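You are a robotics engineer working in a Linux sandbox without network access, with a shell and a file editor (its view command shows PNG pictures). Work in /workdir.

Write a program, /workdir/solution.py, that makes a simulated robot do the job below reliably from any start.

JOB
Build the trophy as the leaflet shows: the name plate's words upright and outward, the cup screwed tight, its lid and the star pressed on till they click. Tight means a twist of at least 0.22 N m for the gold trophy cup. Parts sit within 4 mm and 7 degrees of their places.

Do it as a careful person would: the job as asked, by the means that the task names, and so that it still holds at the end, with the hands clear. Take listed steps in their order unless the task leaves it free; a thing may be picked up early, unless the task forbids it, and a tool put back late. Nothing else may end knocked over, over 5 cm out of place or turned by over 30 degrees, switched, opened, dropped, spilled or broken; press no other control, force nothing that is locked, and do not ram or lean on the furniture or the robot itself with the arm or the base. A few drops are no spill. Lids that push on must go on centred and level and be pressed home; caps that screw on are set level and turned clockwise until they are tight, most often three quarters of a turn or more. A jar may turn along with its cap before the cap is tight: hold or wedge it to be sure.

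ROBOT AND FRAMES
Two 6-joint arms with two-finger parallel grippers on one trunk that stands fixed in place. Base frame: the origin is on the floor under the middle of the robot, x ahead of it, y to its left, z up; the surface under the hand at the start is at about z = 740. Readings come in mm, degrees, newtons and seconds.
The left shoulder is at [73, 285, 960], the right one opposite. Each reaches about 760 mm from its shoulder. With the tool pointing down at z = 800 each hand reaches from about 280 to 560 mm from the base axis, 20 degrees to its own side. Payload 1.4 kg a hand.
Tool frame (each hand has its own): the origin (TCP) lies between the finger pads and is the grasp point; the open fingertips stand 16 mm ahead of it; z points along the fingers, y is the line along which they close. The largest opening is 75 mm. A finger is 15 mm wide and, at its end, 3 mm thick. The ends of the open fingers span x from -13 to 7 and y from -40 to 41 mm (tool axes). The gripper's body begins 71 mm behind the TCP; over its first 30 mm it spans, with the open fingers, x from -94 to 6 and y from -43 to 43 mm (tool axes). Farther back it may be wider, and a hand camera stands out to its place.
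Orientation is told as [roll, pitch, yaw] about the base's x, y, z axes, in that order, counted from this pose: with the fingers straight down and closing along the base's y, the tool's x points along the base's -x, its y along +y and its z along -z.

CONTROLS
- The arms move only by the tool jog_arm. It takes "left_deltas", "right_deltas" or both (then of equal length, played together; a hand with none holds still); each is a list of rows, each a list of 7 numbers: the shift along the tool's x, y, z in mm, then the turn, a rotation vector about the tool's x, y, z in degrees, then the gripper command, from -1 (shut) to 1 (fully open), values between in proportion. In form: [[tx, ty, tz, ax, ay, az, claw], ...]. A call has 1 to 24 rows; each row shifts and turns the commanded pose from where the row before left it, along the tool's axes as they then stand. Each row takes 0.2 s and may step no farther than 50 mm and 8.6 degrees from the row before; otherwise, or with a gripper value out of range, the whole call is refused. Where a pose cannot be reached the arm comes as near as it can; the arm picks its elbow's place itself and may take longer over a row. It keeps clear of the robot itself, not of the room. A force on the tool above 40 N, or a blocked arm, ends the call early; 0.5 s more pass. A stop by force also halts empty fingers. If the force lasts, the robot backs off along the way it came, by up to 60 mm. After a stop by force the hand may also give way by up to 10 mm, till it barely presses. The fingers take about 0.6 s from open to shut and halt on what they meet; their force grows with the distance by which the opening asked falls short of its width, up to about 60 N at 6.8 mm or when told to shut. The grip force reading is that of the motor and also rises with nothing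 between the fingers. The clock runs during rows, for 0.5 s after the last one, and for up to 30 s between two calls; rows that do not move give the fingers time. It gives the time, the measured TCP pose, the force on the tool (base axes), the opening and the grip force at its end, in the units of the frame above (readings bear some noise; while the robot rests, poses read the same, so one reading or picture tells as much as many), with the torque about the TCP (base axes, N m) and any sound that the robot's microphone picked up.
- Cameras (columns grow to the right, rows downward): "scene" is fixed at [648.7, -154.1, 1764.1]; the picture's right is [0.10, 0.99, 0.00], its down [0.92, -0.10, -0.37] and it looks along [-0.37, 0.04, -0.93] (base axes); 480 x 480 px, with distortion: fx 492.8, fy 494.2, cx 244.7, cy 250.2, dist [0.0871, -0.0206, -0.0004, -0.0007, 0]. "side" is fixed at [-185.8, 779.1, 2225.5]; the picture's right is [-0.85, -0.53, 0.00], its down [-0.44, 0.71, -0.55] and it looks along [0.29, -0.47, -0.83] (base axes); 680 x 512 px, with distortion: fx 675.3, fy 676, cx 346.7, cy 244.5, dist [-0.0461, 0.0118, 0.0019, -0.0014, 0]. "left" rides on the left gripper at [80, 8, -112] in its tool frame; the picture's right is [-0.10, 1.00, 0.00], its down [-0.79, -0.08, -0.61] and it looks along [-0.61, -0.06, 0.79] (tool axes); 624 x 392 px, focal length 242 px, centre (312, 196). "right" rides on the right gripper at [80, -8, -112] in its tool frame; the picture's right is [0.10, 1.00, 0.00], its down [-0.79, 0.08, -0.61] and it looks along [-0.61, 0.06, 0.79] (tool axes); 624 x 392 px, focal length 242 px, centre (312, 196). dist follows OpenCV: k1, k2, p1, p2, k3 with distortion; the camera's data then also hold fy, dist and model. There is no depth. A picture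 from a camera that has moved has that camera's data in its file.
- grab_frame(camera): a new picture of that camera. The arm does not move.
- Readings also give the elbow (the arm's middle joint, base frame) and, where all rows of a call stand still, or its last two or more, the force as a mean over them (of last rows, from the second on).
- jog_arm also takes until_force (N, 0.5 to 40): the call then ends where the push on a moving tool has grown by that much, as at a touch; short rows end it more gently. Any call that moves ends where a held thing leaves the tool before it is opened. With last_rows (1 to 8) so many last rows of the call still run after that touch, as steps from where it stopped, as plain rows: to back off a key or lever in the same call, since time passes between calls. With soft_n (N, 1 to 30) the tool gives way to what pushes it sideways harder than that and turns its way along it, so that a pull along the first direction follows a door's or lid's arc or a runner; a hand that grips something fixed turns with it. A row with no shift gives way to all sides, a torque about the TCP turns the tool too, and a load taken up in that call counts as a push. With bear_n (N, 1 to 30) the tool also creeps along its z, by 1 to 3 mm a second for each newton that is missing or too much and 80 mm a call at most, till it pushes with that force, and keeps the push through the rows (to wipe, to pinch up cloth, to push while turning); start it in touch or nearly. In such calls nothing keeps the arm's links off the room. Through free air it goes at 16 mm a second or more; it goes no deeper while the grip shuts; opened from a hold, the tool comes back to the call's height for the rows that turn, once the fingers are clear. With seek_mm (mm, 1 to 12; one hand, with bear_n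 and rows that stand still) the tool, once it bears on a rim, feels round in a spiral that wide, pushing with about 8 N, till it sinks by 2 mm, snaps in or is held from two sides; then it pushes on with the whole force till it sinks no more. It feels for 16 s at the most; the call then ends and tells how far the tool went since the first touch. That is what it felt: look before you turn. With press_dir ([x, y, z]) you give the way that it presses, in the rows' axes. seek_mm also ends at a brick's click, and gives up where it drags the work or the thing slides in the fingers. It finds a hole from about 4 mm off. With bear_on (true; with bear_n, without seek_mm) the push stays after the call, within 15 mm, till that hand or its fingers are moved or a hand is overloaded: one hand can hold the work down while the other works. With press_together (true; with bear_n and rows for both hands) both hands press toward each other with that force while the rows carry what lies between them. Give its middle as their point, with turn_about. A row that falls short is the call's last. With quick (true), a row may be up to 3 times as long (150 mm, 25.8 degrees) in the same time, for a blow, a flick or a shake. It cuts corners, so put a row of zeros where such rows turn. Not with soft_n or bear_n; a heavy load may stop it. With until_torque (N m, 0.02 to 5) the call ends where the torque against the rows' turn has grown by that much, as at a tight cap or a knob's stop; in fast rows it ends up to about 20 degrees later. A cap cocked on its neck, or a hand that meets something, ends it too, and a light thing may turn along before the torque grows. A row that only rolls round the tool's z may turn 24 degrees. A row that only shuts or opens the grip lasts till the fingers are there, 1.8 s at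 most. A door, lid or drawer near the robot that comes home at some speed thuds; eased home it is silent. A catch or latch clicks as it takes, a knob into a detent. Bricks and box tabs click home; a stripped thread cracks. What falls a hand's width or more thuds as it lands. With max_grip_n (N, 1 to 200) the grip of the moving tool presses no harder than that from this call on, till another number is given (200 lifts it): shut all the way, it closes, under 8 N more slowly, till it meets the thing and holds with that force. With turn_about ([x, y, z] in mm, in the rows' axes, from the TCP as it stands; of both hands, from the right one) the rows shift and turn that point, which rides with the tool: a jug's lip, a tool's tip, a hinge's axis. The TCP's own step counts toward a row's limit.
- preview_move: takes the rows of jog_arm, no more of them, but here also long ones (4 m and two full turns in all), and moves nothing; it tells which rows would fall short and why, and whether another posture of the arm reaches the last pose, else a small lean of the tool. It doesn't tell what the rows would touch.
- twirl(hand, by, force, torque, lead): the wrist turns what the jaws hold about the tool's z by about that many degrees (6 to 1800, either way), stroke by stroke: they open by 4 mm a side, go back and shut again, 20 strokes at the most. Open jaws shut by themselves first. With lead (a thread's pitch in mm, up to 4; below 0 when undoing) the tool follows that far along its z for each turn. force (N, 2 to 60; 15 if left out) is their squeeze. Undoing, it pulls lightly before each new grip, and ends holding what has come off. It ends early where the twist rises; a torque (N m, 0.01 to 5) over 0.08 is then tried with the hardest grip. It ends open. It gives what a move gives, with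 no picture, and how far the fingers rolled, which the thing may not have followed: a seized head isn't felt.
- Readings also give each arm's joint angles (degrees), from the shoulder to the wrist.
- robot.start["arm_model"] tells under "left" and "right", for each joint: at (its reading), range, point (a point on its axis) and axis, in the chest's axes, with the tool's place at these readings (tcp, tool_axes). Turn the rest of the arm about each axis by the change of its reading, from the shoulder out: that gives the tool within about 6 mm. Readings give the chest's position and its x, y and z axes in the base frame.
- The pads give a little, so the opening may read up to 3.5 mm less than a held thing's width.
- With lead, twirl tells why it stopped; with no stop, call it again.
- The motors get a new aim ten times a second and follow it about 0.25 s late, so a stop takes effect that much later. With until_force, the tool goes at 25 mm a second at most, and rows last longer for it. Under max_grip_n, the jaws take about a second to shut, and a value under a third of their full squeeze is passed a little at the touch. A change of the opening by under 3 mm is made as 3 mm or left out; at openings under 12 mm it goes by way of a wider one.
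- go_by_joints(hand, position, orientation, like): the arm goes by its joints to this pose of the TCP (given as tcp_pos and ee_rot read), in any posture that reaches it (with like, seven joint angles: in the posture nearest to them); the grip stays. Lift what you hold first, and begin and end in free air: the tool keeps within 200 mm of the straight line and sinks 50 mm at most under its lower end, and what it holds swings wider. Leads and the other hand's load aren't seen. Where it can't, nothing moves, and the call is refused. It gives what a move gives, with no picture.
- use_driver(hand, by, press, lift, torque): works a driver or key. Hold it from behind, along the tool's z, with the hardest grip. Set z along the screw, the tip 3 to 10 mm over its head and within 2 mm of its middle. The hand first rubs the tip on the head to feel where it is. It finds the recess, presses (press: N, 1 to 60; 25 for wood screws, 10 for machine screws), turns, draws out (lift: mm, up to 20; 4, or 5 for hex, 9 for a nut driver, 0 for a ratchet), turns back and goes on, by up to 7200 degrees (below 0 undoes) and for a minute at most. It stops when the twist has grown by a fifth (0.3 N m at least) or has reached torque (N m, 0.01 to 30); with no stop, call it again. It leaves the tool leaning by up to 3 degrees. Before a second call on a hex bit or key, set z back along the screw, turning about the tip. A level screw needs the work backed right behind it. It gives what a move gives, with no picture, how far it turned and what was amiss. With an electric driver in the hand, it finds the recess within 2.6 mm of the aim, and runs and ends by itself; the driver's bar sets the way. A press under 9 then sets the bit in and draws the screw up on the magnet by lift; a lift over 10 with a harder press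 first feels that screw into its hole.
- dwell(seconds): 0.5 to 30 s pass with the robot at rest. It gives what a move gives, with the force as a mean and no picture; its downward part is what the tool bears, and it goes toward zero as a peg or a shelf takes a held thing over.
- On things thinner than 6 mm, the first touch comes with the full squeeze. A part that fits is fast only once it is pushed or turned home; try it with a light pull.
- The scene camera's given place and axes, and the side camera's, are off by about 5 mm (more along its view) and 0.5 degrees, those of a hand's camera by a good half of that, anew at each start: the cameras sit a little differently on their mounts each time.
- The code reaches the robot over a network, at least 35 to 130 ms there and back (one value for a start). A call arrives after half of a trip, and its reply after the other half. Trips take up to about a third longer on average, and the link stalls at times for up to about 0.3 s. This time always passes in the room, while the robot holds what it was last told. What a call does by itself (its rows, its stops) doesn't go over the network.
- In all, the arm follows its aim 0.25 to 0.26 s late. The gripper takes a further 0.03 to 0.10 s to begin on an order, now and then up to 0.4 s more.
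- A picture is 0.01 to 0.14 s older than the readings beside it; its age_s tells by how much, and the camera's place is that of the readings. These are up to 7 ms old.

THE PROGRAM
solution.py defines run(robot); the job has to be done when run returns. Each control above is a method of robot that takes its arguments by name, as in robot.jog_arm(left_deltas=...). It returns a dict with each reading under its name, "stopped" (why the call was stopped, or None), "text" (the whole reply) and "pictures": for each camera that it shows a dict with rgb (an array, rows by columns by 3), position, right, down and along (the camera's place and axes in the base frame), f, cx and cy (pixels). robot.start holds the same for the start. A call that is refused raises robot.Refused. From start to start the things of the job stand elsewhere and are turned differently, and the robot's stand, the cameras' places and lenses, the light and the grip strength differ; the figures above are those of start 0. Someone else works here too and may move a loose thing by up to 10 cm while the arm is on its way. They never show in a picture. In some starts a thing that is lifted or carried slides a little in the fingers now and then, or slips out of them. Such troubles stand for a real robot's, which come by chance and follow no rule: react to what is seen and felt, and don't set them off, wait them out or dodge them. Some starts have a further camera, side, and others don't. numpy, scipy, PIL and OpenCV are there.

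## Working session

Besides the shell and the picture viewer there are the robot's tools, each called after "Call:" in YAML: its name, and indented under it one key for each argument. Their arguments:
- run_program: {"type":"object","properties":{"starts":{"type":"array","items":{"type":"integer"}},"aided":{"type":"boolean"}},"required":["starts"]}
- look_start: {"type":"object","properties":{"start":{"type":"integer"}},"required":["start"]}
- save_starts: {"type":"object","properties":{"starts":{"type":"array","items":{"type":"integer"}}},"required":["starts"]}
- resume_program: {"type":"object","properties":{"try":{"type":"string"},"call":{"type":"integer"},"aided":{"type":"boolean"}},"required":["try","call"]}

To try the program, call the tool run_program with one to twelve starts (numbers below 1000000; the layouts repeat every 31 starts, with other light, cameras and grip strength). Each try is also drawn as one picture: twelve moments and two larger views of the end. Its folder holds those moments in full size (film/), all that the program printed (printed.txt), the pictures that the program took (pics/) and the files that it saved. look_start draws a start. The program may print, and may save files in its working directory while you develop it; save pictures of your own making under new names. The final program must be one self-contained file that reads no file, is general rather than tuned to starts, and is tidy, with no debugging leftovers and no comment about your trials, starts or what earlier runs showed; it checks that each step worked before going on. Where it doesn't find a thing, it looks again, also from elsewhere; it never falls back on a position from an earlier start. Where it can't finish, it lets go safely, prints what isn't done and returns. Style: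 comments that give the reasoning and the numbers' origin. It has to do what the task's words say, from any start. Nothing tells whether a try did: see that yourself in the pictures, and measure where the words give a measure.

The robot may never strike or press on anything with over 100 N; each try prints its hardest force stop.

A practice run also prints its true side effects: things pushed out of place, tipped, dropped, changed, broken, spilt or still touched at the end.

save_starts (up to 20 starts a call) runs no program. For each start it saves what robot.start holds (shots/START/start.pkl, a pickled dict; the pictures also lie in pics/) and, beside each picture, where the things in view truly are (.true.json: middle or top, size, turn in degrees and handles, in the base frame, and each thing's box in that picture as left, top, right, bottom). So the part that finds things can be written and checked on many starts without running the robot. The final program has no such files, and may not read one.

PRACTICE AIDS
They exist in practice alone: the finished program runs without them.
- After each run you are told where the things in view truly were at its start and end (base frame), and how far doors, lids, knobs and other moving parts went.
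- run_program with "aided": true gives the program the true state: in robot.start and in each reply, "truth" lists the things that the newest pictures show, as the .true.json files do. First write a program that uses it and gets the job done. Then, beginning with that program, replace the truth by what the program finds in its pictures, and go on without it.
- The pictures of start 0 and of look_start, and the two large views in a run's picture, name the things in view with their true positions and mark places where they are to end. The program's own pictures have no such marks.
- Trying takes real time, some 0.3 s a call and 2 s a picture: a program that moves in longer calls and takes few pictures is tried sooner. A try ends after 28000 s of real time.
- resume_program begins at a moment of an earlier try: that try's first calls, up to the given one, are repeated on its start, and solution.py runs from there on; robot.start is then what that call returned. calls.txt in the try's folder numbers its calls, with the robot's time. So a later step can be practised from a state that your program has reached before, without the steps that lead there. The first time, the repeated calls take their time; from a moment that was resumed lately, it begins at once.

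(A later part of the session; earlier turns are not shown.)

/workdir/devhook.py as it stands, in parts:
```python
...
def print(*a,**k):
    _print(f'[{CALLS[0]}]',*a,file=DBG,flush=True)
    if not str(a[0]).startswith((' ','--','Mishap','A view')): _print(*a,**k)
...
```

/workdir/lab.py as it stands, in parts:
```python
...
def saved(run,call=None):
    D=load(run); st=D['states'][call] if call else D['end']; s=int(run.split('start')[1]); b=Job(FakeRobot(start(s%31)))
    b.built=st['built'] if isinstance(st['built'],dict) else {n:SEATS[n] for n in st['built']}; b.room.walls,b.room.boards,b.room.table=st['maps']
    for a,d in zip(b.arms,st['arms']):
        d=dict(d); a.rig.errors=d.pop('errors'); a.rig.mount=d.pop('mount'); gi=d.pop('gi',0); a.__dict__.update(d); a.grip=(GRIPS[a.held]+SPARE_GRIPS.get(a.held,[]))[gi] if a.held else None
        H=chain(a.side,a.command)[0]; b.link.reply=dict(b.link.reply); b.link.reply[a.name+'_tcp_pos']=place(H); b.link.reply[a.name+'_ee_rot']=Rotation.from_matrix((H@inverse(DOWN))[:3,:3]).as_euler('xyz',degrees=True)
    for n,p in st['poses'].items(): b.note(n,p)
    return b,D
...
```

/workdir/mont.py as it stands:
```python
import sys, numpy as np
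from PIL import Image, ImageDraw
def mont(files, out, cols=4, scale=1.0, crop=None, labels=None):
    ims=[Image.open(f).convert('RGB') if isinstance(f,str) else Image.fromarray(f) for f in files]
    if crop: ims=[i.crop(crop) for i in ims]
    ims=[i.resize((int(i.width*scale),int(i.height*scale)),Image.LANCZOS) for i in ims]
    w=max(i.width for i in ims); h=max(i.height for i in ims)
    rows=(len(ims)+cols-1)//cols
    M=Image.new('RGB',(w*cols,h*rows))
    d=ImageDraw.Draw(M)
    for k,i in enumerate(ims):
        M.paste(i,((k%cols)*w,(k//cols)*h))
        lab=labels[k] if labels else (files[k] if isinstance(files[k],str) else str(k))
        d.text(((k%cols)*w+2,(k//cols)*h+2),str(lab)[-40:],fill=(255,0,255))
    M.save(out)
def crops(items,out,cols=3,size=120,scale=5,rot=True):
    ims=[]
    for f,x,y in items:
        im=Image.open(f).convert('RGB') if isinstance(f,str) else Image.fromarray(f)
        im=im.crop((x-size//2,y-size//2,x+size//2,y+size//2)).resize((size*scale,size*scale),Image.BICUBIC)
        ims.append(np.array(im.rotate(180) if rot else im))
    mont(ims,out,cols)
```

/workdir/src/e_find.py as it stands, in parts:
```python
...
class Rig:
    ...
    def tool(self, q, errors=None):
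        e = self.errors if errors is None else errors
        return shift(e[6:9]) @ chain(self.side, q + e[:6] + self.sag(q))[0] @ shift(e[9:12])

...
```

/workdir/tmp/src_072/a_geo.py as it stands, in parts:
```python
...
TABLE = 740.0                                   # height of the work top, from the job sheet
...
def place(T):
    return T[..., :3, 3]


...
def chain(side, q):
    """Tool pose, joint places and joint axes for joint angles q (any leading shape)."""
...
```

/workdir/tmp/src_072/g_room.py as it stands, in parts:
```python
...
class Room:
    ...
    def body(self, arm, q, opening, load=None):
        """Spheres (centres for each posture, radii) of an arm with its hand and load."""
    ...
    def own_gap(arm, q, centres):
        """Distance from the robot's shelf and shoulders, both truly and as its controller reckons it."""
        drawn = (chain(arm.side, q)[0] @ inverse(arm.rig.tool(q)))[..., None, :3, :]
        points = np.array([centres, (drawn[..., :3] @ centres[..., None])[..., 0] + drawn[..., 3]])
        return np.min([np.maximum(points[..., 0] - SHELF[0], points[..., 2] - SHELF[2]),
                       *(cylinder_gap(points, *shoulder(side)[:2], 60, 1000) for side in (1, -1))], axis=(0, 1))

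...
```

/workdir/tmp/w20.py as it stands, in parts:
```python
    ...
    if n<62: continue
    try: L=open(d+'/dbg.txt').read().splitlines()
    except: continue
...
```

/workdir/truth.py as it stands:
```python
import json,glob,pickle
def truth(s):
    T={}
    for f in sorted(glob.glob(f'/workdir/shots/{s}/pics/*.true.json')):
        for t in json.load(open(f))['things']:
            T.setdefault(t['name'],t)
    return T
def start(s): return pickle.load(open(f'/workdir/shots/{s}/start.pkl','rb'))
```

```bash
cd /workdir && cat src/h_bench.py
```

```text
# ---------------------------------------------------------------------------------------------
# The bench: what is known of the things on it, and how to look at them.
# ---------------------------------------------------------------------------------------------

# Each part's pose in the finished trophy, from the leaflet and the parts' heights.
SEATS = {'plate': shift(0, -46.6, 5), 'drum': shift(0, 0, 30), 'dish': shift(0, 0, 48), 'column': shift(0, 0, 52),
         'top': shift(0, 0, 116), 'stem': shift(0, 0, 132), 'cup': shift(0, 0, 160), 'lid': shift(0, 0, 212),
         'star': shift(0, 0, 234)}

# Viewpoints for measuring an arm: bearing from the line to the parts, radius, height, tilt, swing, roll.
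# They stay above the rod (z = 909) and bring every joint into play.
SURVEY = [(0, 250, 1000, 0, 0, 0), (22, 360, 965, 5, 0, -10), (28, 300, 970, 0, 0, -60), (15, 340, 980, 15, -30, -25),
          (0, 420, 965, 22, 0, 0), (-15, 340, 980, 15, 30, 25), (-25, 330, 970, 0, 0, 60), (-20, 370, 965, 5, 0, 10),
          (-8, 400, 965, 12, -15, 80), (8, 400, 965, 12, 15, -80), (0, 330, 1060, 20, 0, 0)]
# Viewpoints for finding things again: a few first, then more.
OVERVIEWS = [[(0, 300, 980, 5, 0, 0), (20, 380, 965, 15, 0, 0), (-20, 380, 965, 15, 0, 0)],
             [(45, 280, 980, 0, 0, 0), (25, 300, 970, 0, 0, -70), (0, 200, 1000, -10, 0, 0), (-25, 300, 970, 0, 0, 70),
              (-45, 280, 980, 0, 0, 0), (0, 460, 965, 30, 0, 0)]]


class Bench:
    def __init__(self, robot):
        self.link = Link(robot)
        self.arms = [Arm(self.link, 'left'), Arm(self.link, 'right')]
        self.arms[0].other, self.arms[1].other = self.arms[::-1]
        self.room = Room()
        self.lost_at = 400 * X                  # where a thing last left the fingers unbidden
        self.poses, self.built = {}, {}         # poses of the loose things, and of the parts on the base in its frame
        self.clicked = set()                    # the parts that were heard to click home

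    def model(self, name):
        if name == 'base':
            return sum((MODELS[part].moved(seat) for part, seat in self.built.items()), MODELS['base'])
        return MODELS[name]

    def top(self, name):
        return carry(self.poses[name], self.model(name).points)[:, 2].max()

    def lies(self, name):
        return name in self.poses and self.poses[name][2, 2] < 0.9

    def raised(self, name):
        """Whether a thing is off the table: the plate in its slot, or a part that has fallen onto another thing."""
        return name in self.poses and carry(self.poses[name], MODELS[name].points)[:, 2].min() > TABLE + 3

    def neighbours(self, point, but):
        """The things that may hide something near that point."""
        return sum((self.model(name).moved(T) for name, T in self.poses.items()
                    if name not in but and norm(place(T) - point) < 170), Model())

    def note(self, name, pose):
        """Records where a thing now stands (None: nowhere), for finding it and for keeping clear of it."""
        posts = self.room.posts
        for key in (name, 'rod') if name == 'base' else (name,):
            self.poses.pop(key, None)
            posts.pop(key, None)
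        if pose is None:
            return
        self.poses[name] = pose
        if name == 'base':
            stack = max([0] + [seat[2, 3] + MODELS[part].points[:, 2].max() for part, seat in self.built.items()])
            posts[name] = [(*carry(pose, [x, y, 0])[:2], 34, TABLE + 41) for x in (-22, 22) for y in (-25, 22)]
            posts['rod'] = [(*pose[:2, 3], 10, TABLE + ROD_TIP), (*pose[:2, 3], 29, TABLE + stack)]
        elif name in ('stand', 'plate') and not self.lies(name):
            length, radius = (58, 24) if name == 'stand' else (24, 10)
            posts[name] = [(*carry(pose, MODELS[name].middle + x * X)[:2], radius, self.top(name))
                           for x in np.linspace(-length, length, 5)]
        else:
            middle = carry(pose, MODELS[name].middle)[:2]
            radius = norm(carry(pose, MODELS[name].points)[:, :2] - middle, axis=1).max()
            posts[name] = [(*middle, radius, self.top(name))]

    def load(self, arm):
        """Some points on the held thing, in the tool frame."""
        if arm.held:
            points = self.model(arm.held).points
            return carry(arm.hold, points[::len(points) // 60 + 1])

    def travel(self, arm, goal):
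        q = arm.rig.joints(goal)
        if leeway(q) < 0:
            raise Trouble(f'the {arm.name} arm cannot reach that far')
        arm.swing(self.room.route(arm, q, self.load(arm)), 22 if arm.held else 36)

    def park(self, arm):
        """Takes an arm high and to its own side, out of the other's way."""
        home = facing(arm.side, polar(arm.side, 22 * arm.side, 270, 1070), 25)
        if norm(place(arm.pose) - place(home)) > 25:
            self.travel(arm, home)

    def visit(self, arm, goal):
        """Goes to a viewpoint and yields its picture, unless there is no way."""
        try:
            self.travel(arm, goal)
        except Trouble as trouble:
            print(f'A viewpoint is left out: {trouble}.')
        else:
            yield self.observe(arm)

    def tour(self, arm, target, viewpoints):
        """Pictures of the table round the target from the viewpoints, raised where they aren't free."""
        for bearing, radius, z, tilt, swing, roll in viewpoints:
            for higher in range(0, 150, 25):
                point = polar(arm.side, heading(target - shoulder(arm.side)) + bearing, radius - higher / 2, z + higher)
                goal = facing(arm.side, point, tilt + higher / 10) @ turn(X, -swing) @ turn(Z, -roll)
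                q = arm.rig.joints(goal)
                if leeway(q) > 2 and self.room.clearance(arm, q, arm.opening, self.load(arm)) > 20:
                    yield from self.visit(arm, goal)
                    break

    def circle_round(self, arm, point):
        """Pictures of a point from up to four sides, past what stands over it."""
        eyes = np.vstack([circle(radius, z, 24) for radius in (140, 190) for z in (260, 310)])
        wrists = (turn(Y, -np.array([0, 15, 30]))[:, None] @ DOWN @ turn(Z, np.arange(-90, 91, 30))).reshape(-1, 4, 4)
        toward = heading(point - shoulder(arm.side))
        tools = shift(point) @ turn(Z, toward) @ shift(eyes)[:, None] @ wrists @ shift(-place(arm.rig.mount))
        x, y, z = np.moveaxis(place(inverse(tools @ arm.rig.mount) @ shift(point)), -1, 0)
        q = arm.rig.joints(tools)
        # The fingers cover the lower half of the picture.
        able = (abs(x / z) < 0.8) & (abs(y / z + 0.28) < 0.2) & (leeway(q) > 3)
        able &= self.room.clearance(arm, q, arm.opening, self.load(arm)) > 25
        for bearing in (90, 180, 270, 0):
            off = abs(wrap(heading(eyes.T) - bearing))[:, None]
            cost = np.where(able & (off < 45), off / 30 + abs(q[..., 5]) / 60 + abs(x / z) + z / 100, np.inf)
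            if cost.min() < np.inf:
                yield from self.visit(arm, tools[np.unravel_index(cost.argmin(), cost.shape)])

    def survey(self):
        """Finds the kit, and measures both arms against it."""
        for arm in self.arms:
            arm.resync()
            arm.open(75)
        # Until the things are known, nothing may sweep lower than the rod's tip.
        self.room.posts['unknown'] = [(450, 0, 600, TABLE + ROD_TIP)]
        for arm in self.arms:
            self.park(arm)
        scene = View(self.link.robot.grab_frame(camera='scene')['pictures']['scene'])
        marks = scene.on_level(small_blobs(scene), TABLE + 12)
        marks = marks[(marks[:, 0] > 180) & (norm(marks[:, :2], axis=1) < 850)]
        if len(marks) < 3:
            raise Trouble('the parts are not in view')
        surveys = {}
        for arm in self.arms:
            views = surveys[arm.rig] = list(self.tour(arm, np.median(marks, 0), SURVEY))
            self.park(arm)
            arm.table_hue = np.median([view.table_hue for view in views], 0)
            arm.rig.measure_mount(views[::2])
            for view in views:
                arm.covered(view)
            align_roughly(arm.rig, views, marks)
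        views = [view.posed(rig.camera(view.reading)) for rig in surveys for view in surveys[rig]]
        poses = identify({name: sum((sightings(view, name, MODELS[name]) for view in views), []) for name in KIT})
        calibrate(surveys, poses)
        del self.room.posts['unknown']
        self.enter(poses)
        self.room.chart([scene] + [view.posed(rig.camera(view.reading)) for rig in surveys for view in surveys[rig]])
        if len(poses) < len(KIT):
            self.take_stock()

    def enter(self, poses):
        for name, pose in poses.items():
            if name == 'rack':
                self.note('plate', pose @ PLATE_IN_STAND)
            self.note('stand' if name == 'rack' else name, pose)

    def lookouts(self, doubtful):
        """Tours that may show the things in the list, which shrinks meanwhile: (arm, target, viewpoints)."""
        for viewpoints, rank in ((OVERVIEWS[0], 0), (OVERVIEWS[0], 1), (OVERVIEWS[1], 0), (OVERVIEWS[1], 1)):
            done = []
            for name in list(doubtful):
                target = place(self.poses[name]) if name in self.poses else self.lost_at
                arm = sorted(self.arms, key=lambda arm: norm(target - shoulder(arm.side)) + 400 * bool(arm.held))[rank]
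                bearing = heading(target - shoulder(arm.side))
                covered = any(other is arm and abs(bearing - earlier) < 25 for other, earlier in done)
                if name in doubtful and not covered:
                    done.append((arm, bearing))
                    yield arm, target, viewpoints

    def take_stock(self):
        """Looks round, from more and more places, till every loose thing is accounted for."""
        settled = [*self.built, *(arm.held for arm in self.arms)]
        doubtful = [name for name in ('base', *SEATS, 'stand') if name not in settled]
        seen, views = {}, []
        # A thing that has been moved may be anywhere within 100 mm of where it was.
        self.room.posts['unknown'] = [(x, y, radius + 100, top) for name in (*doubtful, 'rod')
                                      for x, y, radius, top in self.room.posts.get(name, ())]
        try:
            for arm, target, viewpoints in self.lookouts(doubtful):
                self.park(arm.other)
                for view in self.tour(arm, target, viewpoints):
                    views.append(view)
                    doubtful[:] = [name for name in doubtful if not self.confirm(view, name)]
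                    if not doubtful:
                        return
                racked = {'stand', 'plate'} <= set(doubtful) and ('plate' in self.poses) == ('stand' in self.poses)
                racked &= not self.lies('plate')
                sought = [name for name in doubtful if not (racked and name in ('stand', 'plate'))] + ['rack'] * racked
                found = self.search(views, sought, [name for name in self.poses if name not in doubtful], seen)
                print('    stock', doubtful, {n: place(self.poses.get(n, np.eye(4))) for n in found})  #DBG
                found += ['stand', 'plate'] * ('rack' in found)
                doubtful[:] = [name for name in doubtful if name not in found]
        finally:
            del self.room.posts['unknown']
        if set(doubtful) - {'stand'}:
            raise Trouble(f'not to be found: {", ".join(doubtful)}')

    def search(self, views, sought, sure, seen):
        """Notes the sought things that the pictures show besides the sure ones, and returns their names.

        seen keeps each thing's sightings in each picture from one search to the next.
        """
        for view, name in itertools.product(views, sure):
            covered = view.paint(self.model(name).moved(self.poses[name]), np.zeros_like(view.labels)) > 0
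            # A part may have come down on the stand, so there only the wood is left out of account.
            view.labels[covered & ((view.labels == GOLD) | (name != 'stand'))] = UNSEEN
        for name, view in itertools.product(sought, views):
            if (name, view) not in seen:
                # What seems to lie well off the table is a picture in the leaflet.
                seen[name, view] = [(score, T) for score, T in sightings(view, name, self.model(name), fallen=True)
                                    if self.room.lookup(self.room.table, carry(T, MODELS[name].middle)) > -25]
        found = identify({name: sum((seen[name, view] for view in views), []) for name in sought},
                         [carry(self.poses[name], MODELS[name].middle)[:2] for name in sure if name != 'stand'])
        self.enter(found)
        for name in set(found) & set(SEATS):
            self.note(name, self.true_rest(views, name))
        return list(found)

    def true_rest(self, views, name):
        """A part that was found close to another thing may lie on it or lean on it, or be back in its slot."""
        model, flat = MODELS[name], self.poses[name]
        if self.room.gap(carry(flat, model.points), (name, 'unknown')).min() > 10:
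            return flat
        others = self.neighbours(place(flat), (name,))

        def borne_out(T):
            fits = [view.fit(model, T, (3, 3, 1.5, 0.15, 0.15, 3), 6, others) for view in views]
            return sum(merit(view, model, fit) ** 2 for view, fit in zip(views, fits))

        free, poses = fit_together(views, model, flat, others), [flat]
        if carry(free, model.middle)[2] > carry(flat, model.middle)[2] + 4:
            poses.append(free)
        if name == 'plate' and 'stand' in self.poses:
            poses.append(self.poses['stand'] @ PLATE_IN_STAND)
        print('    rests', [(carry(T, model.middle), round(angle(T[2, :3], flat[2, :3])), round(borne_out(T), 2)) for T in poses])  #DBG
        # The rest on the table is the likeliest, unless it would reach well in under another thing.
        buried = others.hides(carry(flat, 0.75 * model.points + 0.25 * model.middle), place(flat) + 1e4 * Z).any()
        pose = max(poses, key=lambda T: borne_out(T) * (1 if T is not flat else 0.7 if buried else 1.2))
        if name == 'plate' and pose[2, 2] < 0.9:
            # Either long edge may count as the upper one, by whose ends it is taken: the freer one does.
            pose = max(pose, pose @ about(model.middle, turn(Y, 180)),
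                       key=lambda T: self.room.gap(carry(T, [[-38, 0, 33], [38, 0, 33]]), (name, 'unknown')).min())
        return pose

    def confirm(self, view, name):
        """Whether a picture shows a thing where it was noted or, if it is astray, on its seat in the trophy."""
        if name in self.poses:
            return self.sight(view, name) is not None
        due = next(part for part in SEATS if part not in self.built)
        if name != due or 'base' not in self.poses or not self.seated(view, name, self.seat(name)):
            return False
        if name in ('lid', 'star') and name not in self.clicked:
            self.note(name, self.poses['base'] @ self.seat(name))
        else:
            self.build(name, self.seat(name))
        return True

    @staticmethod
    def seat(name):
        """Where a part comes to rest when it is put on; the cup then stands on its thread."""
        return shift(THREAD * (name == 'cup') * Z) @ SEATS[name]

    def build(self, name, seat):
        self.built[name] = seat
        self.note(name, None)
        self.note('base', self.poses['base'])

    def seated(self, view, name, seat):
        """Whether a picture shows the part on that seat, within the 4 mm that are allowed."""
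        model, whole = MODELS[name], copy.copy(view)
        whole.cover = view.cover + model.moved(self.poses['base'] @ seat)
        base = self.sight(whole, 'base')
        base = self.poses['base'] if base is None else base
        trophy = self.model('base')
        fit = view.fit(model, base @ seat, (0.7, 0.7, 4, 0.5, 0.5, 0.5), 6, trophy.moved(base))
        # Edges that the trophy has without the part prove nothing: the lid's rim looks like the cup's.
        anyway = view.pixels(carry(base, view.contour(trophy, base, view.cover)[:, :3]))
        weights = fit.weights * (cdist(fit.pixels, anyway).min(1, initial=99) > 3)
        support = weights @ fit.agreement / (weights.sum() + 8)
        print('    seated', name, round(fit.support, 2), round(support, 2), round(weights.sum()), round(merit(view, model, fit), 2), place(inverse(base @ seat) @ fit.pose))  #DBG
        height = place(inverse(base @ seat) @ fit.pose)[2]
        return support > 0.5 and merit(view, model, fit) > 0.2 and -3 < height < 5

    def observe(self, arm):
        """Takes a picture, and measures in it how the held thing sits in the fingers."""
        view = arm.look()
        if arm.held:
            fit = self.fit_held(arm, view.posed(arm.rig.mount))
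            print('    hold', arm.held, round(fit.support, 2), place(fit.pose) - place(arm.hold), rotvec(fit.pose @ inverse(arm.hold)), arm.opening)  #DBG
            if fit.support > (0.25 if arm.held == 'base' else 0.4):
                arm.hold = fit.pose
            else:
                arm.unsure = True
            held = self.model(arm.held).moved(view.pose @ inverse(arm.rig.mount) @ arm.hold)
            view.cover += held
            view.paint(held, view.labels, colour=UNSEEN)
        return view

    def fit_held(self, arm, view):
        """The jaws centre a thing, but it may slide down the pads and swivel between them."""
        model, pads = self.model(arm.held), arm.grip.pads
        turns = {'base': (0.2, 0.4, 0.2), 'plate': (0.2, 0.4, 0.2), 'star': (3, 2, 3)}.get(arm.held, (0.2, 2, 0.2))
        fit = view.fit(model, arm.hold, (2, 1.5, 1.5, *turns), 8, pivot=pads)
        if arm.held == 'base' or fit.support > 0.6:
            return fit
        # An outline looks much the same at another tilt, so a sudden swivel is only believed if all else fails.
        swivels = (0,) if fit.support > 0.45 and arm.held != 'star' else (0, 10, -10, 20, -20, 32, -32, 45, -45)
        down = -arm.pose[2, :3] * [1, 0, 1]
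        spread = (2, 1.5, 1.5, turns[0], 5 if len(swivels) > 1 else turns[1], turns[2])
        guesses = [shift(slide * down) @ about(carry(arm.hold, pads), turn(Y, degrees)) @ arm.hold
                   for slide in (0, 8, 16, 24) for degrees in swivels]
        other = max((view.fit(model, guess, spread, 8, pivot=pads) for guess in guesses),
                    key=lambda other: merit(view, model, other) - norm(rotvec(other.pose @ inverse(arm.hold))) / 1000)
        change = other.pose @ inverse(fit.pose)
        print('    other', round(fit.support, 2), round(other.support, 2), rotvec(change), carry(other.pose, pads) - carry(fit.pose, pads))  #DBG
        moved = abs(rotvec(change)[1]) > 6 or norm(carry(other.pose, pads) - carry(fit.pose, pads)) > 4
        return other if moved and other.support > fit.support + 0.05 else fit

    def read_plate(self, arm):
        """1 if the held plate shows its words upright, -1 if upside down, 0 if it shows its blank back."""
        view = self.observe(arm).posed(arm.rig.mount)
        z, x = np.mgrid[3:35.1:0.5, -26:26.1:0.5]
        pixels = view.pixels(carry(arm.hold, np.dstack([x, 0 * x - 1, z])))
        face = cv2.remap(view.rgb.mean(2) + 5, pixels.astype(np.float32), None, cv2.INTER_LINEAR)
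        # Ink is what is darker than its surroundings. The words darken the face by 6 to 14 percent, and as
        # their capitals stand over the small letters, their centre lies about 3 mm above the plate's.
        ink = np.maximum(0.94 - face / cv2.morphologyEx(face, cv2.MORPH_CLOSE, np.ones((15, 15))), 0)
        print('    words', ink.mean(), np.average(z - 19, weights=ink + 1e-9))  #DBG
        return np.sign((ink * (z - z.mean())).sum()) if ink.mean() > 0.03 else 0

    def sight(self, view, name):
        """The pose that a picture gives a thing near its noted place, or None if it isn't there."""
        model, guess, company = self.model(name), self.poses[name], (name,)
        if name == 'plate' and not self.lies(name):
            model, company = MODELS['rack'].moved(inverse(PLATE_IN_STAND)), ('plate', 'stand')
        others = self.neighbours(place(guess), company)
        spin = 0.02 if name in ROUND and abs(guess[2, 2]) > 0.99 else 8
        for reach in (12, 30):
            fit = view.fit(model, guess, (10, 10, 1.5, 0.15, 0.15, spin), reach, others)
            print('    sight', name, round(fit.support, 2), round(merit(view, model, fit), 2), place(fit.pose) - place(guess), rotvec(fit.pose @ inverse(guess)))  #DBG
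            if merit(view, model, fit) > 0.5 and norm(place(fit.pose) - place(guess)) < 22:
                turned = turn(Z, rotvec(fit.pose @ inverse(guess))[2]) @ guess
                self.note(name, at([*fit.pose[:2, 3], guess[2, 3]], turned))
                return fit.pose
        return None

    def read_heading(self, arm):
        """Finds afresh which way the trophy faces. Only its foot tells: the rest looks alike from all sides."""
        foot = MODELS['base'] + MODELS['plate'].moved(SEATS['plate'])
        stack = Model(*self.model('base').pieces[len(foot.pieces):])
        headings, evidence, base = np.arange(0, 360, 0.5), [], self.poses['base']
        self.park(arm.other)
        for view in self.circle_round(arm, place(base)):
            found = view.best_fit(stack, base, (10, 10, 1.5, 0.15, 0.15, 0.02), (10, 25))
            print('    stack', round(found.support, 2), place(found.pose) - place(base))  #DBG
            if found.support > 0.5:
                base = at([*found.pose[:2, 3], TABLE], base)
                fits = [view.fit(foot, found.pose @ turn(Z, a), (2, 2, 1.5, 0.15, 0.15, 8), 0, stack.moved(found.pose))
                        for a in range(0, 360, 10)]
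                # By chance, marble and shadows bear out about 0.3 of the edges.
                votes = [max(fit.weights @ (fit.agreement - 0.3), 0) *
                         np.exp(-(wrap(headings - heading(fit.pose[:3, 0])) / 4) ** 2) for fit in fits]
                evidence.append(np.max(votes, 0))
                print('    foot', [(round(float(headings[k])), round(evidence[-1][k])) for k in range(720) if evidence[-1][k] > max(1, evidence[-1][k - 1], evidence[-1][(k + 1) % 720])])  #DBG
        if not evidence:
            raise Trouble('the base is not where it was')
        self.note('base', shift(place(base)) @ turn(Z, headings[np.sum(evidence, 0).argmax()]))
        print('  heading', wrap(heading(self.poses['base'][:3, 0]))); tr(self, 'base')  #DBG

    def locate(self, arm, name):
        """A thing's pose, from a fresh picture."""
        view = self.observe(arm)
        if arm.unsure:
            raise Trouble(f'the {arm.held} is not in the fingers as it should be')
        pose = self.sight(view, name)
        if pose is None:
            raise Trouble(f'the {name} is not where it was')
        if name == 'base' and 'cup' in self.built:
            # A camera that is a degree askew sees foot and rim 4 mm out of line, and the rim is what counts.
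            head = sum((MODELS[part].moved(self.built[part]) for part in ('cup', 'lid') if part in self.built), Model())
            fit = view.best_fit(head, pose, (3, 3, 1, 0.15, 0.15, 0.02), (0, 9))
            print('    head', round(fit.support, 2), place(fit.pose) - place(pose))  #DBG
            pose = fit.pose if fit.support > 0.55 else pose
        return pose
```

```bash
cd /workdir && sed -n 60,100p lab.py | cut -c1-250; cat build.py; cat devhook.py | cut -c1-220 | head -70
```

```text
    st=start(s); vs=[View(st['pictures']['scene'])]*2
    b.room.chart(vs)
    return b,T
def saved(run,call=None):
    D=load(run); st=D['states'][call] if call else D['end']; s=int(run.split('start')[1]); b=Job(FakeRobot(start(s%31)))
    b.built=st['built'] if isinstance(st['built'],dict) else {n:SEATS[n] for n in st['built']}; b.room.walls,b.room.boards,b.room.table=st['maps']
    for a,d in zip(b.arms,st['arms']):
        d=dict(d); a.rig.errors=d.pop('errors'); a.rig.mount=d.pop('mount'); gi=d.pop('gi',0); a.__dict__.update(d); a.grip=(GRIPS[a.held]+SPARE_GRIPS.get(a.held,[]))[gi] if a.held else None
        H=chain(a.side,a.command)[0]; b.link.reply=dict(b.link.reply); b.link.reply[a.name+'_tcp_pos']=place(H); b.link.reply[a.name+'_ee_rot']=Rotation.from_matrix((H@inverse(DOWN))[:3,:3]).as_euler('xyz',degrees=True)
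    for n,p in st['poses'].items(): b.note(n,p)
    return b,D
def chartim(b,k=3):
    r=b.room; im=np.zeros((110,180,3),np.uint8); im[...,1]=np.clip(r.table*.5+80*(r.table>0),0,255); im[...,0]=200*(r.walls<0); im[...,2]=255*(r.boards<0)
    im=cv2.resize(im,None,fx=k,fy=k,interpolation=cv2.INTER_NEAREST)
    for n,ps in r.posts.items():
        for x,y,rad,top in ps: cv2.circle(im,(int((y+905)/10*k),int((x+5)/10*k)),int(rad/10*k),(255,255,255),1)
    for s in (1,-1): cv2.circle(im,(int((300*s+905)/10*k),6*k),30*k,(128,128,128),1)
    return im[:90*k,10*k:170*k].copy()
def lview(b,e):
    """View of a log entry, posed by the run's final calibration"""
    arm=next(a for a in b.arms if a.name==e['cam']); v=View(e['g']['pictures'][e['cam']],arm.table_hue); v.reading=e['q']; v.pose=arm.rig.camera(e['q'])
    v.cover=(fingers(e['r'][arm.name+'_opening'],1)+PALM).moved(v.pose@inverse(arm.rig.mount)); v.paint(v.cover,v.labels,colour=UNSEEN); v.tool=v.pose@inverse(arm.rig.mount); v.arm=arm
    return v
def hands(D): return [e for e in D['log'] if e['cam']!='scene']
# build.py EXPERIMENT [RUN CALL] [NAME=VALUE ...] -> dev solution ; build.py final
import sys,glob,pickle,re
src=''.join(open(f).read() for f in sorted(glob.glob('/workdir/src/[a-y]_*.py')))
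opts=[a for a in sys.argv if '=' in a]; argv=[a for a in sys.argv if '=' not in a]
if argv[1]=='final':
    src=''.join(l for l in (src+open('/workdir/src/z_run.py').read()).splitlines(True) if not l.rstrip().endswith('#DBG'))
else:
    st=pickle.dumps(pickle.load(open(f'/workdir/runs/{argv[2]}/log.pkl','rb'))['states'][int(argv[3])]) if len(argv)>2 else None
    src+=open('/workdir/devhook.py').read()+f'RESUME={st!r}\nSTOP=RECOVER=None\n'+''.join(o+'\n' for o in opts)+open(argv[1]).read()
compile(src,'solution.py','exec'); open('/workdir/solution.py','w').write(src)


import sys, pickle, time, traceback
np.set_printoptions(precision=2,suppress=True,linewidth=170)
TN={'trophy base':'base','parts stand':'stand','white marble drum':'drum','gold column dish':'dish','blue column':'column','silver column top':'top','gold cup stem':'stem','gold trophy cup':'cup','gold cup lid':'lid','re
TT={}; LOG=[]; CALLS=[0]; B=[None]
class Spy:
    def __init__(s,robot): s.robot=robot; s.start=robot.start; s.Refused=robot.Refused; s.note(robot.start)
    def note(s,r):
        for t in r.get('truth') or []: TT[TN.get(t['name'],t['name'])]=t
    def __getattr__(s,k):
        def f(**kw):
            CALLS[0]+=1; r=getattr(s.robot,k)(**kw); s.note(r)
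            if k=='grab_frame':
                b=B[0]; arm=next((a for a in b.arms if a.name==kw['camera']),None)
                LOG.append(dict(call=CALLS[0],cam=kw['camera'],g=r,r=b.link.reply,q=arm.q if arm else None,held=arm.held if arm else None,hold=arm.hold if arm else None,poses=dict(b.poses),built=dict(b.built)))
            elif k!='preview_move':
                ex=[l for l in r['text'].split('\n') if l and 'joints allow a turn' not in l and not l.startswith(('left_','right_','chest','clock','stopped: None','stops'))]
                if ex: print('   call',CALLS[0],ex)
            return r
        return f
def compare(poses):
    A=[];Bb=[];N=[]
    for k,t in TT.items():
        if k in poses:
            m=MODELS['stand' if k=='rack' else k].middle; A.append(carry(poses[k],m)[:2]); Bb.append(t['centre'][:2]); N.append((k,t))
    if len(A)<2: return
    A=np.array(A);Bb=np.array(Bb); a,b=A-A.mean(0),Bb-Bb.mean(0); th=np.degrees(np.arctan2((a[:,0]*b[:,1]-a[:,1]*b[:,0]).sum(),(a*b).sum())); e=a@turn(Z,th)[:2,:2].T-b
    print('  frame',A.mean(0)-Bb.mean(0),round(th,2),'scale',round(100*(norm(a)/norm(b)-1),2),'missing',set(KIT)-set(poses)-{'rack'},' '.join(f"{k}:{norm(x):.1f}"+(f"/{wrap(heading(poses[k][:3,0])+th-t['yaw']):.0f}" if k
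def state(b):
    return dict(poses=dict(b.poses),built=dict(b.built),clicked=set(b.clicked),lost=b.lost_at,maps=(b.room.walls,b.room.boards,b.room.table),arms=[{k:v for k,v in a.__dict__.items() if k not in('link','rig','other','grip
def restore(b,st):
    b.built=st['built'] if isinstance(st['built'],dict) else {n:SEATS[n] for n in st['built']}; b.room.walls,b.room.boards,b.room.table=st['maps']; TT.update(st['TT']); CALLS[0]=st['call']; b.clicked=st.get('clicked',set
    for a,d in zip(b.arms,st['arms']):
        d=dict(d); a.rig.errors=d.pop('errors'); a.rig.mount=d.pop('mount'); gi=d.pop('gi',0); a.__dict__.update(d); a.grip=(GRIPS[a.held]+SPARE_GRIPS.get(a.held,[]))[gi] if a.held else None
    for n,p in st['poses'].items(): b.note(n,p)
STATES={}
MOVES=[]
_follow=Arm.follow
def _traced(a,path,free=True,rest=1):
    q0,b0=a.q,a.bias.copy()
    try: _follow(a,path,free,rest)
    finally: MOVES.append(dict(call=CALLS[0],arm=a.name,q0=q0,path=np.array(path),free=free,bias=b0,cmd=a.command.copy(),trim=a.push.copy(),q=a.q,motors=a.motors,err=place(a.pose)-place(a.rig.tool(np.array(path[-1]))),F=
Arm.follow=_traced
_print=print; DBG=open('dbg.txt','w')
def print(*a,**k):
    _print(f'[{CALLS[0]}]',*a,file=DBG,flush=True)
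    if not str(a[0]).startswith((' ','--','Mishap','A view')): _print(*a,**k)
def mark(tag): STATES[CALLS[0]]=pickle.loads(pickle.dumps(state(B[0]))); print(f'-- {tag} call {CALLS[0]} clock {B[0].link.reply["clock"]} cpu {time.process_time():.0f}')
def run(robot):
    spy=Spy(robot); b=B[0]=(Job if 'Job' in globals() else Bench)(spy)
    try:
        if RESUME: restore(b,pickle.loads(RESUME))
        experiment(b)
    except Exception: print(' '+traceback.format_exc()); print('>'.join(f.name for f in traceback.extract_tb(sys.exc_info()[2])[1:]),repr(sys.exc_info()[1]))
    finally:
        pickle.dump(dict(log=LOG,moves=MOVES,states=STATES,end=state(b)),open('log.pkl','wb'))
def tr(b,*names):
    if not TT: return
    b.link.robot.grab_frame(camera='scene')
    print('  truth',' | '.join(f"{n} {TT[n]['centre']} y{TT[n]['yaw']:.0f} t{TT[n].get('tilt')}" for n in names if n in TT))
```

```bash
cd /workdir && grep -H "move base" runs/0[4-7]*/dbg.txt | awk '{print $0}' | sed 's#runs/##; s#/dbg.txt##' | awk '{print}' | cut -c1-130 | awk '{l=$NF; printf "%s lean=%d\n",$0,l}' | sort -t= -k2 -n | tail -40; grep -l "was blocked" runs/*/dbg.txt | wc -l; grep -l "was blocked" runs/*/dbg.txt runs/*/printed.txt
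```

```text
050_start26:[55]   move base right 5.1 [340.  80. 740.] -135.0 29.999999999999996 lean=29
051_start13:[55]   move base left 3.2 [ 340. -120.  740.] -149.99999999999997 29.999999999999986 lean=29
051_start16:[55]   move base left 31.5 [280. 180. 740.] 135.0 29.999999999999986 lean=29
051_start26:[55]   move base right 5.2 [340.  80. 740.] -135.0 29.999999999999993 lean=29
061_start13:[55]   move base left 3.2 [ 340. -120.  740.] -149.99999999999997 29.999999999999993 lean=29
061_start26:[55]   move base right 5.1 [340.  80. 740.] -135.0 29.999999999999993 lean=29
070_start16:[55]   move base left 31.5 [280. 180. 740.] 135.0 29.999999999999993 lean=29
071_start292:[55]   move base left 3.2 [ 340. -120.  740.] -149.99999999999997 29.999999999999993 lean=29
071_start336:[55]   move base right 5.1 [340.  80. 740.] -135.0 29.999999999999993 lean=29
075_start10:[213]   move base left 31.5 [ 400. -160.  740.] 165.00000000000003 29.999999999999993 lean=29
075_start10:[293]   move base left 31.5 [ 400. -180.  740.] 165.00000000000003 29.999999999999993 lean=29
075_start10:[317]   move base left 31.5 [ 400. -180.  740.] 165.00000000000003 29.999999999999993 lean=29
075_start10:[398]   move base left 31.5 [ 400. -180.  740.] 165.00000000000003 29.999999999999993 lean=29
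075_start10:[421]   move base left 31.5 [ 400. -180.  740.] 165.00000000000003 29.999999999999996 lean=29
075_start10:[501]   move base left 31.5 [ 400. -180.  740.] 165.00000000000003 29.999999999999996 lean=29
075_start10:[527]   move base left 31.5 [ 400. -180.  740.] 165.00000000000003 29.999999999999993 lean=29
075_start10:[609]   move base left 31.5 [ 400. -180.  740.] 165.00000000000003 29.999999999999993 lean=29
075_start10:[633]   move base left 31.5 [ 400. -180.  740.] 165.00000000000003 29.999999999999996 lean=29
075_start10:[714]   move base left 31.5 [ 400. -180.  740.] 165.00000000000003 29.999999999999993 lean=29
075_start10:[738]   move base left 31.5 [ 400. -180.  740.] 165.00000000000003 29.999999999999996 lean=29
075_start13:[105]   move base left 3.2 [ 340. -120.  740.] -149.99999999999997 29.999999999999996 lean=29
048_start13:[55]   move base left 3.2 [ 340. -120.  740.] -149.99999999999997 30.000000000000004 lean=30
075_start10:[190]   move base left 32.0 [ 400. -160.  740.] 165.00000000000003 35.0 lean=35
075_start12:[126]   move base left 2.1 [260. 100. 740.] 0.0 35.000000000000014 lean=35
046_start5:[55]   move base left 2.9 [ 340. -160.  740.] -149.99999999999997 40.0 lean=40
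065_start5:[55]   move base left 2.9 [ 340. -160.  740.] -149.99999999999997 40.0 lean=40
075_start5:[143]   move base right 6.9 [ 340. -100.  740.] -149.99999999999997 49.99999999999999 lean=49
075_start5:[161]   move base right 5.6 [600.  20. 740.] -105.00000000000001 49.77383650842436 lean=49
075_start5:[166]   move base right 5.4 [580.  20. 740.] -105.00000000000001 49.77383650842436 lean=49
075_start5:[171]   move base right 5.5 [580.  20. 740.] -105.00000000000001 49.77383650842436 lean=49
075_start5:[176]   move base right 5.5 [580.  20. 740.] -105.00000000000001 49.77383650842436 lean=49
075_start5:[181]   move base right 5.5 [580.  20. 740.] -105.00000000000001 49.77383650842436 lean=49
075_start5:[186]   move base right 5.5 [580.  20. 740.] -105.00000000000001 49.77383650842436 lean=49
075_start6:[149]   move base left 9.7 [360. 220. 740.] -30.00000000000003 59.99999999999999 lean=59
075_start6:[168]   move base left 8.0 [ 500. -220.  740.] -14.999999999999996 60.150574641194474 lean=60
075_start6:[172]   move base left 8.2 [ 500. -220.  740.] -14.999999999999996 60.150574641194474 lean=60
075_start6:[176]   move base left 8.2 [ 500. -220.  740.] -14.999999999999996 60.150574641194474 lean=60
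075_start6:[180]   move base left 8.3 [ 500. -220.  740.] -14.999999999999996 60.150574641194474 lean=60
075_start6:[184]   move base left 8.3 [ 500. -220.  740.] -14.999999999999996 60.150574641194474 lean=60
075_start6:[188]   move base left 8.3 [ 500. -220.  740.] -14.999999999999996 60.150574641194474 lean=60
3
runs/056_start21/dbg.txt
runs/075_start5/dbg.txt
runs/075_start6/dbg.txt
runs/023_start0/printed.txt
runs/056_start21/printed.txt
```

```bash
cd /workdir && sed -n 5,300p runs/075_start1/dbg.txt | cut -c1-230 | grep -v "sight \(drum\|dish\|column\|top\|stem\|cup\|lid\|star\|base\|stand\)\|seated plate" | head -130
```

```text
[73]   truth plate [502.0, 53.0, 763.0] y-122 t0 | stand [489.0, 32.0, 747.0] y-122 t0
[73] Mishap: dropped on purpose.
[73]  step
[74]   truth base [224.0, -150.0, 824.0] y44 t0 | plate [502.0, 53.0, 763.0] y-122 t0 | drum [286.0, 10.0, 749.0] y126 t0 | dish [229.0, -316.0, 746.0] y-61 t0 | column [481.0, -102.0, 775.0] y111 t0 | top [361.0, -159.0, 748.0] y
[74] -- mishap call 74 clock 160.7 cpu 45
[85]     stock ['plate', 'dish'] {}
[92]     stock ['plate'] {}
[99]     rests [(array([532.08,  86.07, 741.  ]), 0, np.float64(0.19)), (array([518.66,  72.99, 756.58]), 8, np.float64(3.89)), (array([510.65,  55.85, 763.  ]), 90, np.float64(5.08))]
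[99]     stock ['plate'] {'plate': array([510.65,  55.85, 744.  ])}
[99]   move base right 1.0 [ 240. -120.  740.] 180.0 5.000000000000009
[109]     shut base 5.0 [ 1.16  0.49 -0.59] [0.08 0.11 0.44]
[111]     hold base 0.47 [-1.91 -2.7   4.74] [-0.05 -0.47 -0.04] 5.0
[114]     hold base 0.51 [-0.08 -0.84 -0.11] [-0.08 -0.55  0.06] 5.0
[121] -- base call 121 clock 244.6 cpu 49
[126]     sight plate 0.83 0.81 [-2.94 -0.7  -1.31] [-0.01 -0.    0.13]
[133]     shut plate 60.7 [-0.01  0.85 -0.4 ] [0.06 0.05 0.11]
[135]     hold plate 0.69 [-0.43 -0.05  0.3 ] [-0.02 -0.06  0.04] 60.7
[136] -- hover call 136 clock 274.6 cpu 50
[137]     hold plate 0.78 [ 0.14 -0.03 -0.16] [ 0.05 -0.04 -0.06] 60.7
[137]     words 0.06952868 3.4071957731243776
[138]     hold plate 0.78 [ 0.02 -0.   -0.07] [ 0.03 -0.03 -0.03] 60.7
[143]     hold plate 0.84 [ 0.26  0.03 -0.4 ] [-0.02  0.14  0.05] 60.7
[145]     before [-2.5  -5.22 21.43]
[146]     leant [-2.39 -0.69 19.54] [-0.4  1.8  0.3]
[147]    call 147 ["left hand out of reach, approached as far as the arm can: row 2 (row 2: the arm would meet the robot's body; short by 3.0 mm and 0.0 degrees)"]
[148] Mishap: the left arm stopped: left hand out of reach, approached as far as the arm can.
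[148]  step>insert_plate>slot_plate>lead>line>_traced>follow>send
[149]   truth base [229.0, -118.0, 824.0] y-180 t0 | plate [228.0, -73.0, 783.0] y-178 t6 | drum [286.0, 10.0, 749.0] y126 t0 | dish [229.0, -316.0, 746.0] y-61 t0 | column [481.0, -102.0, 775.0] y111 t0 | top [361.0, -159.0, 748.
[149] -- mishap call 149 clock 285.6 cpu 50
[156]    call 156 ['heard: thud', 'stopped in row 24 (left hand): the held thing left the tool; the commanded pose is now the measured one']
[157] Mishap: the left arm stopped: stopped in row 24 (left hand): the held thing left the tool; the commanded pose is now the measured one.
[157]  recover>take_stock>park>travel>swing>_traced>follow>send
[158]   truth base [229.0, -118.0, 824.0] y-180 t0 | plate [391.0, 275.0, 741.0] y-121 t90 | drum [286.0, 10.0, 749.0] y126 t0 | dish [229.0, -316.0, 746.0] y-61 t0 | column [481.0, -102.0, 775.0] y111 t0 | top [361.0, -159.0, 748
[158] -- mishap call 158 clock 300.9 cpu 50
[170]     stock ['plate', 'dish', 'cup'] {}
[177]     stock ['plate', 'dish'] {'plate': array([412.45, 269.57, 741.  ])}
[184]     stock ['dish'] {}
[187]   pass 17.9 [279.98  45.96 901.1 ] [ 30.73  -9.33 155.19 -11.6   48.46 -57.21] [ 50.77   5.49 153.07 -48.45  63.87 -32.69]
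[190]     sight plate 0.75 0.85 [ 0.48 -1.38 -0.84] [0.01 0.02 0.07]
[199]     shut plate 60.7 [ 1.36 -1.09  4.04] [-0.18 -0.03 -0.22]
[201]     hold plate 0.7 [-0.21 -0.3  -0.21] [-0.03 -0.06  0.04] 60.7
[201] -- fetched call 201 clock 373.1 cpu 55
[203]     hold plate 0.63 [-0.03 -0.07 -0.02] [-0.02  0.14  0.05] 60.7
[206] -- met call 206 clock 387.6 cpu 55
[207]     held out 0.86 [ 1.67 -0.33  1.14] [1.8  0.07 0.33]
[211]     held out 0.84 [-0.95 -0.57 -0.52] [0.64 0.15 0.07]
[217]     shut plate 61.0 [-0.37 -0.6  -1.36] [-0.11  0.03 -0.09]
[223]     hold plate 0.84 [-1.06  0.13  1.26] [-0.04 -0.06  0.06] 61.0
[224]     hold plate 0.84 [-0.07  0.03  0.14] [-0.03  0.01  0.04] 61.0
[224]     words 0.00042298404 12.66872907476003
[224]   pass 39.6 [406.06 115.84 980.  ] [ 34.7   29.78 130.83 -71.68  27.68 -90.11] [  1.34  24.18 142.56 -75.98  21.98  89.62]
[224] -- fetched call 224 clock 409.4 cpu 57
[226]     hold plate 0.76 [ 0.44 -0.14 -1.25] [ 0.06  0.2  -0.07] 61.0
[229] -- met call 229 clock 425.2 cpu 57
[230]     held out 0.82 [-2.69 -0.86  1.48] [-2.42  0.46  0.24]
[234]     held out 0.87 [ 0.03 -0.65  0.15] [-1.54 -0.03 -0.05]
[240]     shut plate 61.0 [-0.32  0.16  1.08] [ 0.04 -0.2   0.14]
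[246]     hold plate 0.91 [-0.12  0.34 -0.02] [-0.06  0.01  0.1 ] 61.0
[247]     hold plate 0.91 [ 0.01  0.02 -0.01] [-0.03  0.01  0.05] 61.0
[247]     words 0.06824405 -3.4931653803313503
[247]   move plate left 4.9 [460. 300. 740.] -90.00000000000001 55.1461686534586
[250]     hold plate 0.9 [ 0.23 -0.2  -0.16] [-0.02 -0.05  0.03] 61.0
[256]     sight plate 0.12 0.1 [ 0.91 -5.35  0.16] [-0.03  0.   -0.09]
[256]     sight plate 0.21 0.12 [ -4.58 -13.35   8.69] [ 0.03  0.01 -0.15]
[256] Mishap: the plate is not where it was.
[256]  step>insert_plate>regrip_plate>hand_over>relay>lay>move>set_down>locate
[257]   truth base [229.0, -118.0, 824.0] y-180 t0 | plate [477.0, 296.0, 741.0] y90 t90 | drum [286.0, 10.0, 749.0] y126 t0 | dish [229.0, -316.0, 746.0] y-61 t0 | column [481.0, -102.0, 775.0] y111 t0 | top [361.0, -159.0, 748.0
[257] -- mishap call 257 clock 468.0 cpu 59
[269]     stock ['plate', 'dish', 'cup'] {}
[276]     stock ['plate', 'dish'] {'plate': array([462.71, 300.53, 741.  ])}
[283]     stock ['dish'] {}
[286]   pass 15.4 [341.66 125.68 901.31] [  0.76  30.57 109.78  59.98  47.09  71.42] [ 48.68  23.62 126.09 -39.54  62.65  -3.21]
[289]     sight plate 0.93 0.94 [ 0.82 -0.94 -0.94] [ 0.   -0.   -0.13]
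[297]     shut plate 60.7 [-0.77  0.71  2.29] [0.17 0.02 0.13]
[299]     hold plate 0.76 [ 1.37 -0.2  -0.43] [ 0.05  0.5  -0.1 ] 60.7
[299] -- fetched call 299 clock 543.5 cpu 64
[302]     hold plate 0.81 [-1.03  0.    0.77] [ 0.04  0.94 -0.06] 60.7
[304] -- met call 304 clock 557.0 cpu 64
[305]     held out 0.81 [ 1.81 -2.6  -2.23] [-0.44 -0.15  0.59]
[309]     held out 0.79 [-0.88  1.18 -0.46] [0.52 0.27 0.45]
[315]     shut plate 61.0 [-0.92 -0.91 -1.47] [-0.15  0.2  -0.07]
[320]     hold plate 0.74 [-0.45  0.37  1.56] [-0.06 -0.25  0.09] 61.0
[321]     hold plate 0.75 [-0.29  0.29  0.51] [-0.05 -0.08  0.08] 61.0
[321]     words 0.00028578544 12.511914783439485
[321]   pass 39.6 [406.06 115.84 980.  ] [ 34.69  29.57 131.13 -71.84  28.   -89.95] [  1.34  24.18 142.56 -75.98  21.98  89.62]
[321] -- fetched call 321 clock 577.3 cpu 65
[324]     hold plate 0.77 [ 0.34 -0.15 -0.8 ] [ 0.   -0.03 -0.01] 61.0
[327] -- met call 327 clock 595.8 cpu 66
[328]     held out 0.79 [-3.33 -1.95  2.43] [-1.2   0.91  0.71]
[332]     held out 0.84 [ 0.42 -0.32  0.1 ] [-0.9   0.04  0.2 ]
[338]     shut plate 61.0 [0.35 0.87 1.58] [ 0.01 -0.32 -0.03]
[344]     hold plate 0.9 [ 0.51  0.4  -0.18] [-0.09  0.01  0.17] 61.0
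[345]     hold plate 0.91 [ 0.03  0.03 -0.03] [-0.05  0.01  0.1 ] 61.0
[345]     words 0.069490105 -3.4306831960308375
[345]   pass 32.6 [ 465.58 -118.81  897.97] [ 37.39  46.34 123.67 -71.47  83.92 107.21] [  6.43  24.37 142.18 -53.77  53.2   82.22]
[345] -- fetched call 345 clock 621.4 cpu 67
[347]     hold plate 0.89 [ 0.5  -0.3  -0.93] [-0.   -0.03  0.06] 61.0
[350] -- met call 350 clock 636.2 cpu 67
[351]     held out 0.79 [-1.04  2.49  1.51] [ 2.34 -0.32  0.06]
[355]     held out 0.79 [0.51 0.8  0.08] [ 0.72 -0.11 -0.02]
[361]     shut plate 60.7 [ 0.15 -0.8  -0.17] [ 0.   -0.11 -0.17]
[367]     hold plate 0.8 [ 0.87  0.15 -1.25] [-0.03  0.04  0.05] 60.7
[368]     hold plate 0.79 [ 0.07  0.02 -0.17] [-0.03 -0.02  0.04] 60.7
[368]     words 0.06765007 3.124691148127417
[368]   move base left 7.1 [ 240. -120.  740.] 0.0 0.0
[380]     shut base 5.3 [-0.17 -0.15  0.39] [-0.1   0.02 -0.34]
[382]     hold base 0.48 [-1.72 -0.55  8.81] [ 0.04 -0.28  0.2 ] 5.3
[387]     hold base 0.51 [-0.12 -1.18  3.42] [-0.24 -0.11 -0.11] 5.3
[395] -- base call 395 clock 720.6 cpu 70
[399] -- hover call 399 clock 736.3 cpu 70
[400]     hold plate 0.83 [-0.11 -0.02 -0.01] [-0.03 -0.05  0.05] 60.7
[400]     words 0.088804215 2.806875900527593
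[401]     hold plate 0.82 [-0.09  0.02  0.32] [ 0.   -0.22 -0.01] 60.7
[405]     hold plate 0.77 [ 0.67 -0.02  0.27] [ 0.01  0.1  -0.01] 60.7
[409]     before [-2.64 -4.09 22.08]
[410]     leant [-3.55  0.07 21.08] [ 0.  -1.   0.5]
[411]     corner [ 0.07 -0.74 13.42] [-2.   0.7  0.3]
[412]     both [-0.32 -0.47 10.62] [ 0.6 -1.4 -0.1]
[413]    call 413 ['stopped in row 5 (right hand): the force on the tool passed its limit at 40 N (the readings are from after the stop); the commanded pose is now the measured one']
[414] Mishap: the right arm stopped: stopped in row 5 (right hand): the force on the tool passed its limit at 40 N (the readings are from after the stop); the commanded pose is now the measured one.
[414]  step>insert_plate>slot_plate>lead>line>_traced>follow>send
[415]   truth base [231.0, -114.0, 824.0] y0 t0 | plate [232.0, -159.0, 766.0] y1 t1 | drum [286.0, 10.0, 749.0] y126 t0 | dish [229.0, -316.0, 746.0] y-61 t0 | column [481.0, -102.0, 775.0] y111 t0 | top [361.0, -159.0, 748.0] y-
[415] -- mishap call 415 clock 754.5 cpu 70
```

```bash
cd /workdir && grep -c "robot's body" runs/*/dbg.txt runs/*/printed.txt | grep -v ":0"; grep -h "hardest" runs/075_start1/*.txt | head; grep -l "passed its limit" runs/0[5-7]*/dbg.txt runs/0[5-7]*/printed.txt; cat > tmp/w30.py <<'E'
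from lab import *
b,D=saved('075_start1')
for m in D['moves']:
    if 405<=m['call']<=415 or 143<=m['call']<=149:
        a=next(a for a in b.arms if a.name==m['arm'])
        q=m['q']; c,r=b.room.body(a,q[None],61)
        og=(b.room.own_gap(a,q[None],c)-r)[0]
        T=a.rig.tool(q)
        print(m['call'],m['arm'],q,m['err'],m['F'],'own',og[:-8].min().round(1),og[-8:].round(0),'floor',(c[0,:,2]-TABLE-r)[r>0].min().round(1),place(T),T[:3,2],place(chain(a.side,q)[0]))
E
PYTHONPATH=. python tmp/w30.py; ls runs/075_start1 runs/075_start1/film
```

```text
runs/041_start2/dbg.txt:5
runs/048_start16/dbg.txt:4
runs/051_start13/dbg.txt:1
runs/065_start3/dbg.txt:6
runs/065_start4/dbg.txt:8
runs/075_start1/dbg.txt:1
runs/021_start0/printed.txt:34
runs/050_start21/dbg.txt
runs/050_start25/dbg.txt
runs/051_start13/dbg.txt
runs/075_start1/dbg.txt
runs/075_start1:
calls.txt
dbg.txt
film
film.png
log.pkl
pics
printed.txt
solution.py

runs/075_start1/film:
00_0s.png
01_35s.png
02_63s.png
03_102s.png
04_173s.png
05_250s.png
06_301s.png
07_400s.png
08_550s.png
09_720s.png
10_796s.png
11_930s.pngTraceback (most recent call last):
  File "/workdir/tmp/w30.py", line 1, in <module>
    from lab import *
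  File "/workdir/lab.py", line 2, in <module>
    for f in sorted(glob.glob('/workdir/src/[a-y]_*.py')): exec(compile(open(f).read(),f,'exec'))
                                                           ~~~~^^^^^^^^^^^^^^^^^^^^^^^^^^^^^^^^^^
  File "/workdir/src/a_geo.py", line 16, in <module>
    import cv2
ModuleNotFoundError: No module named 'cv2'
```

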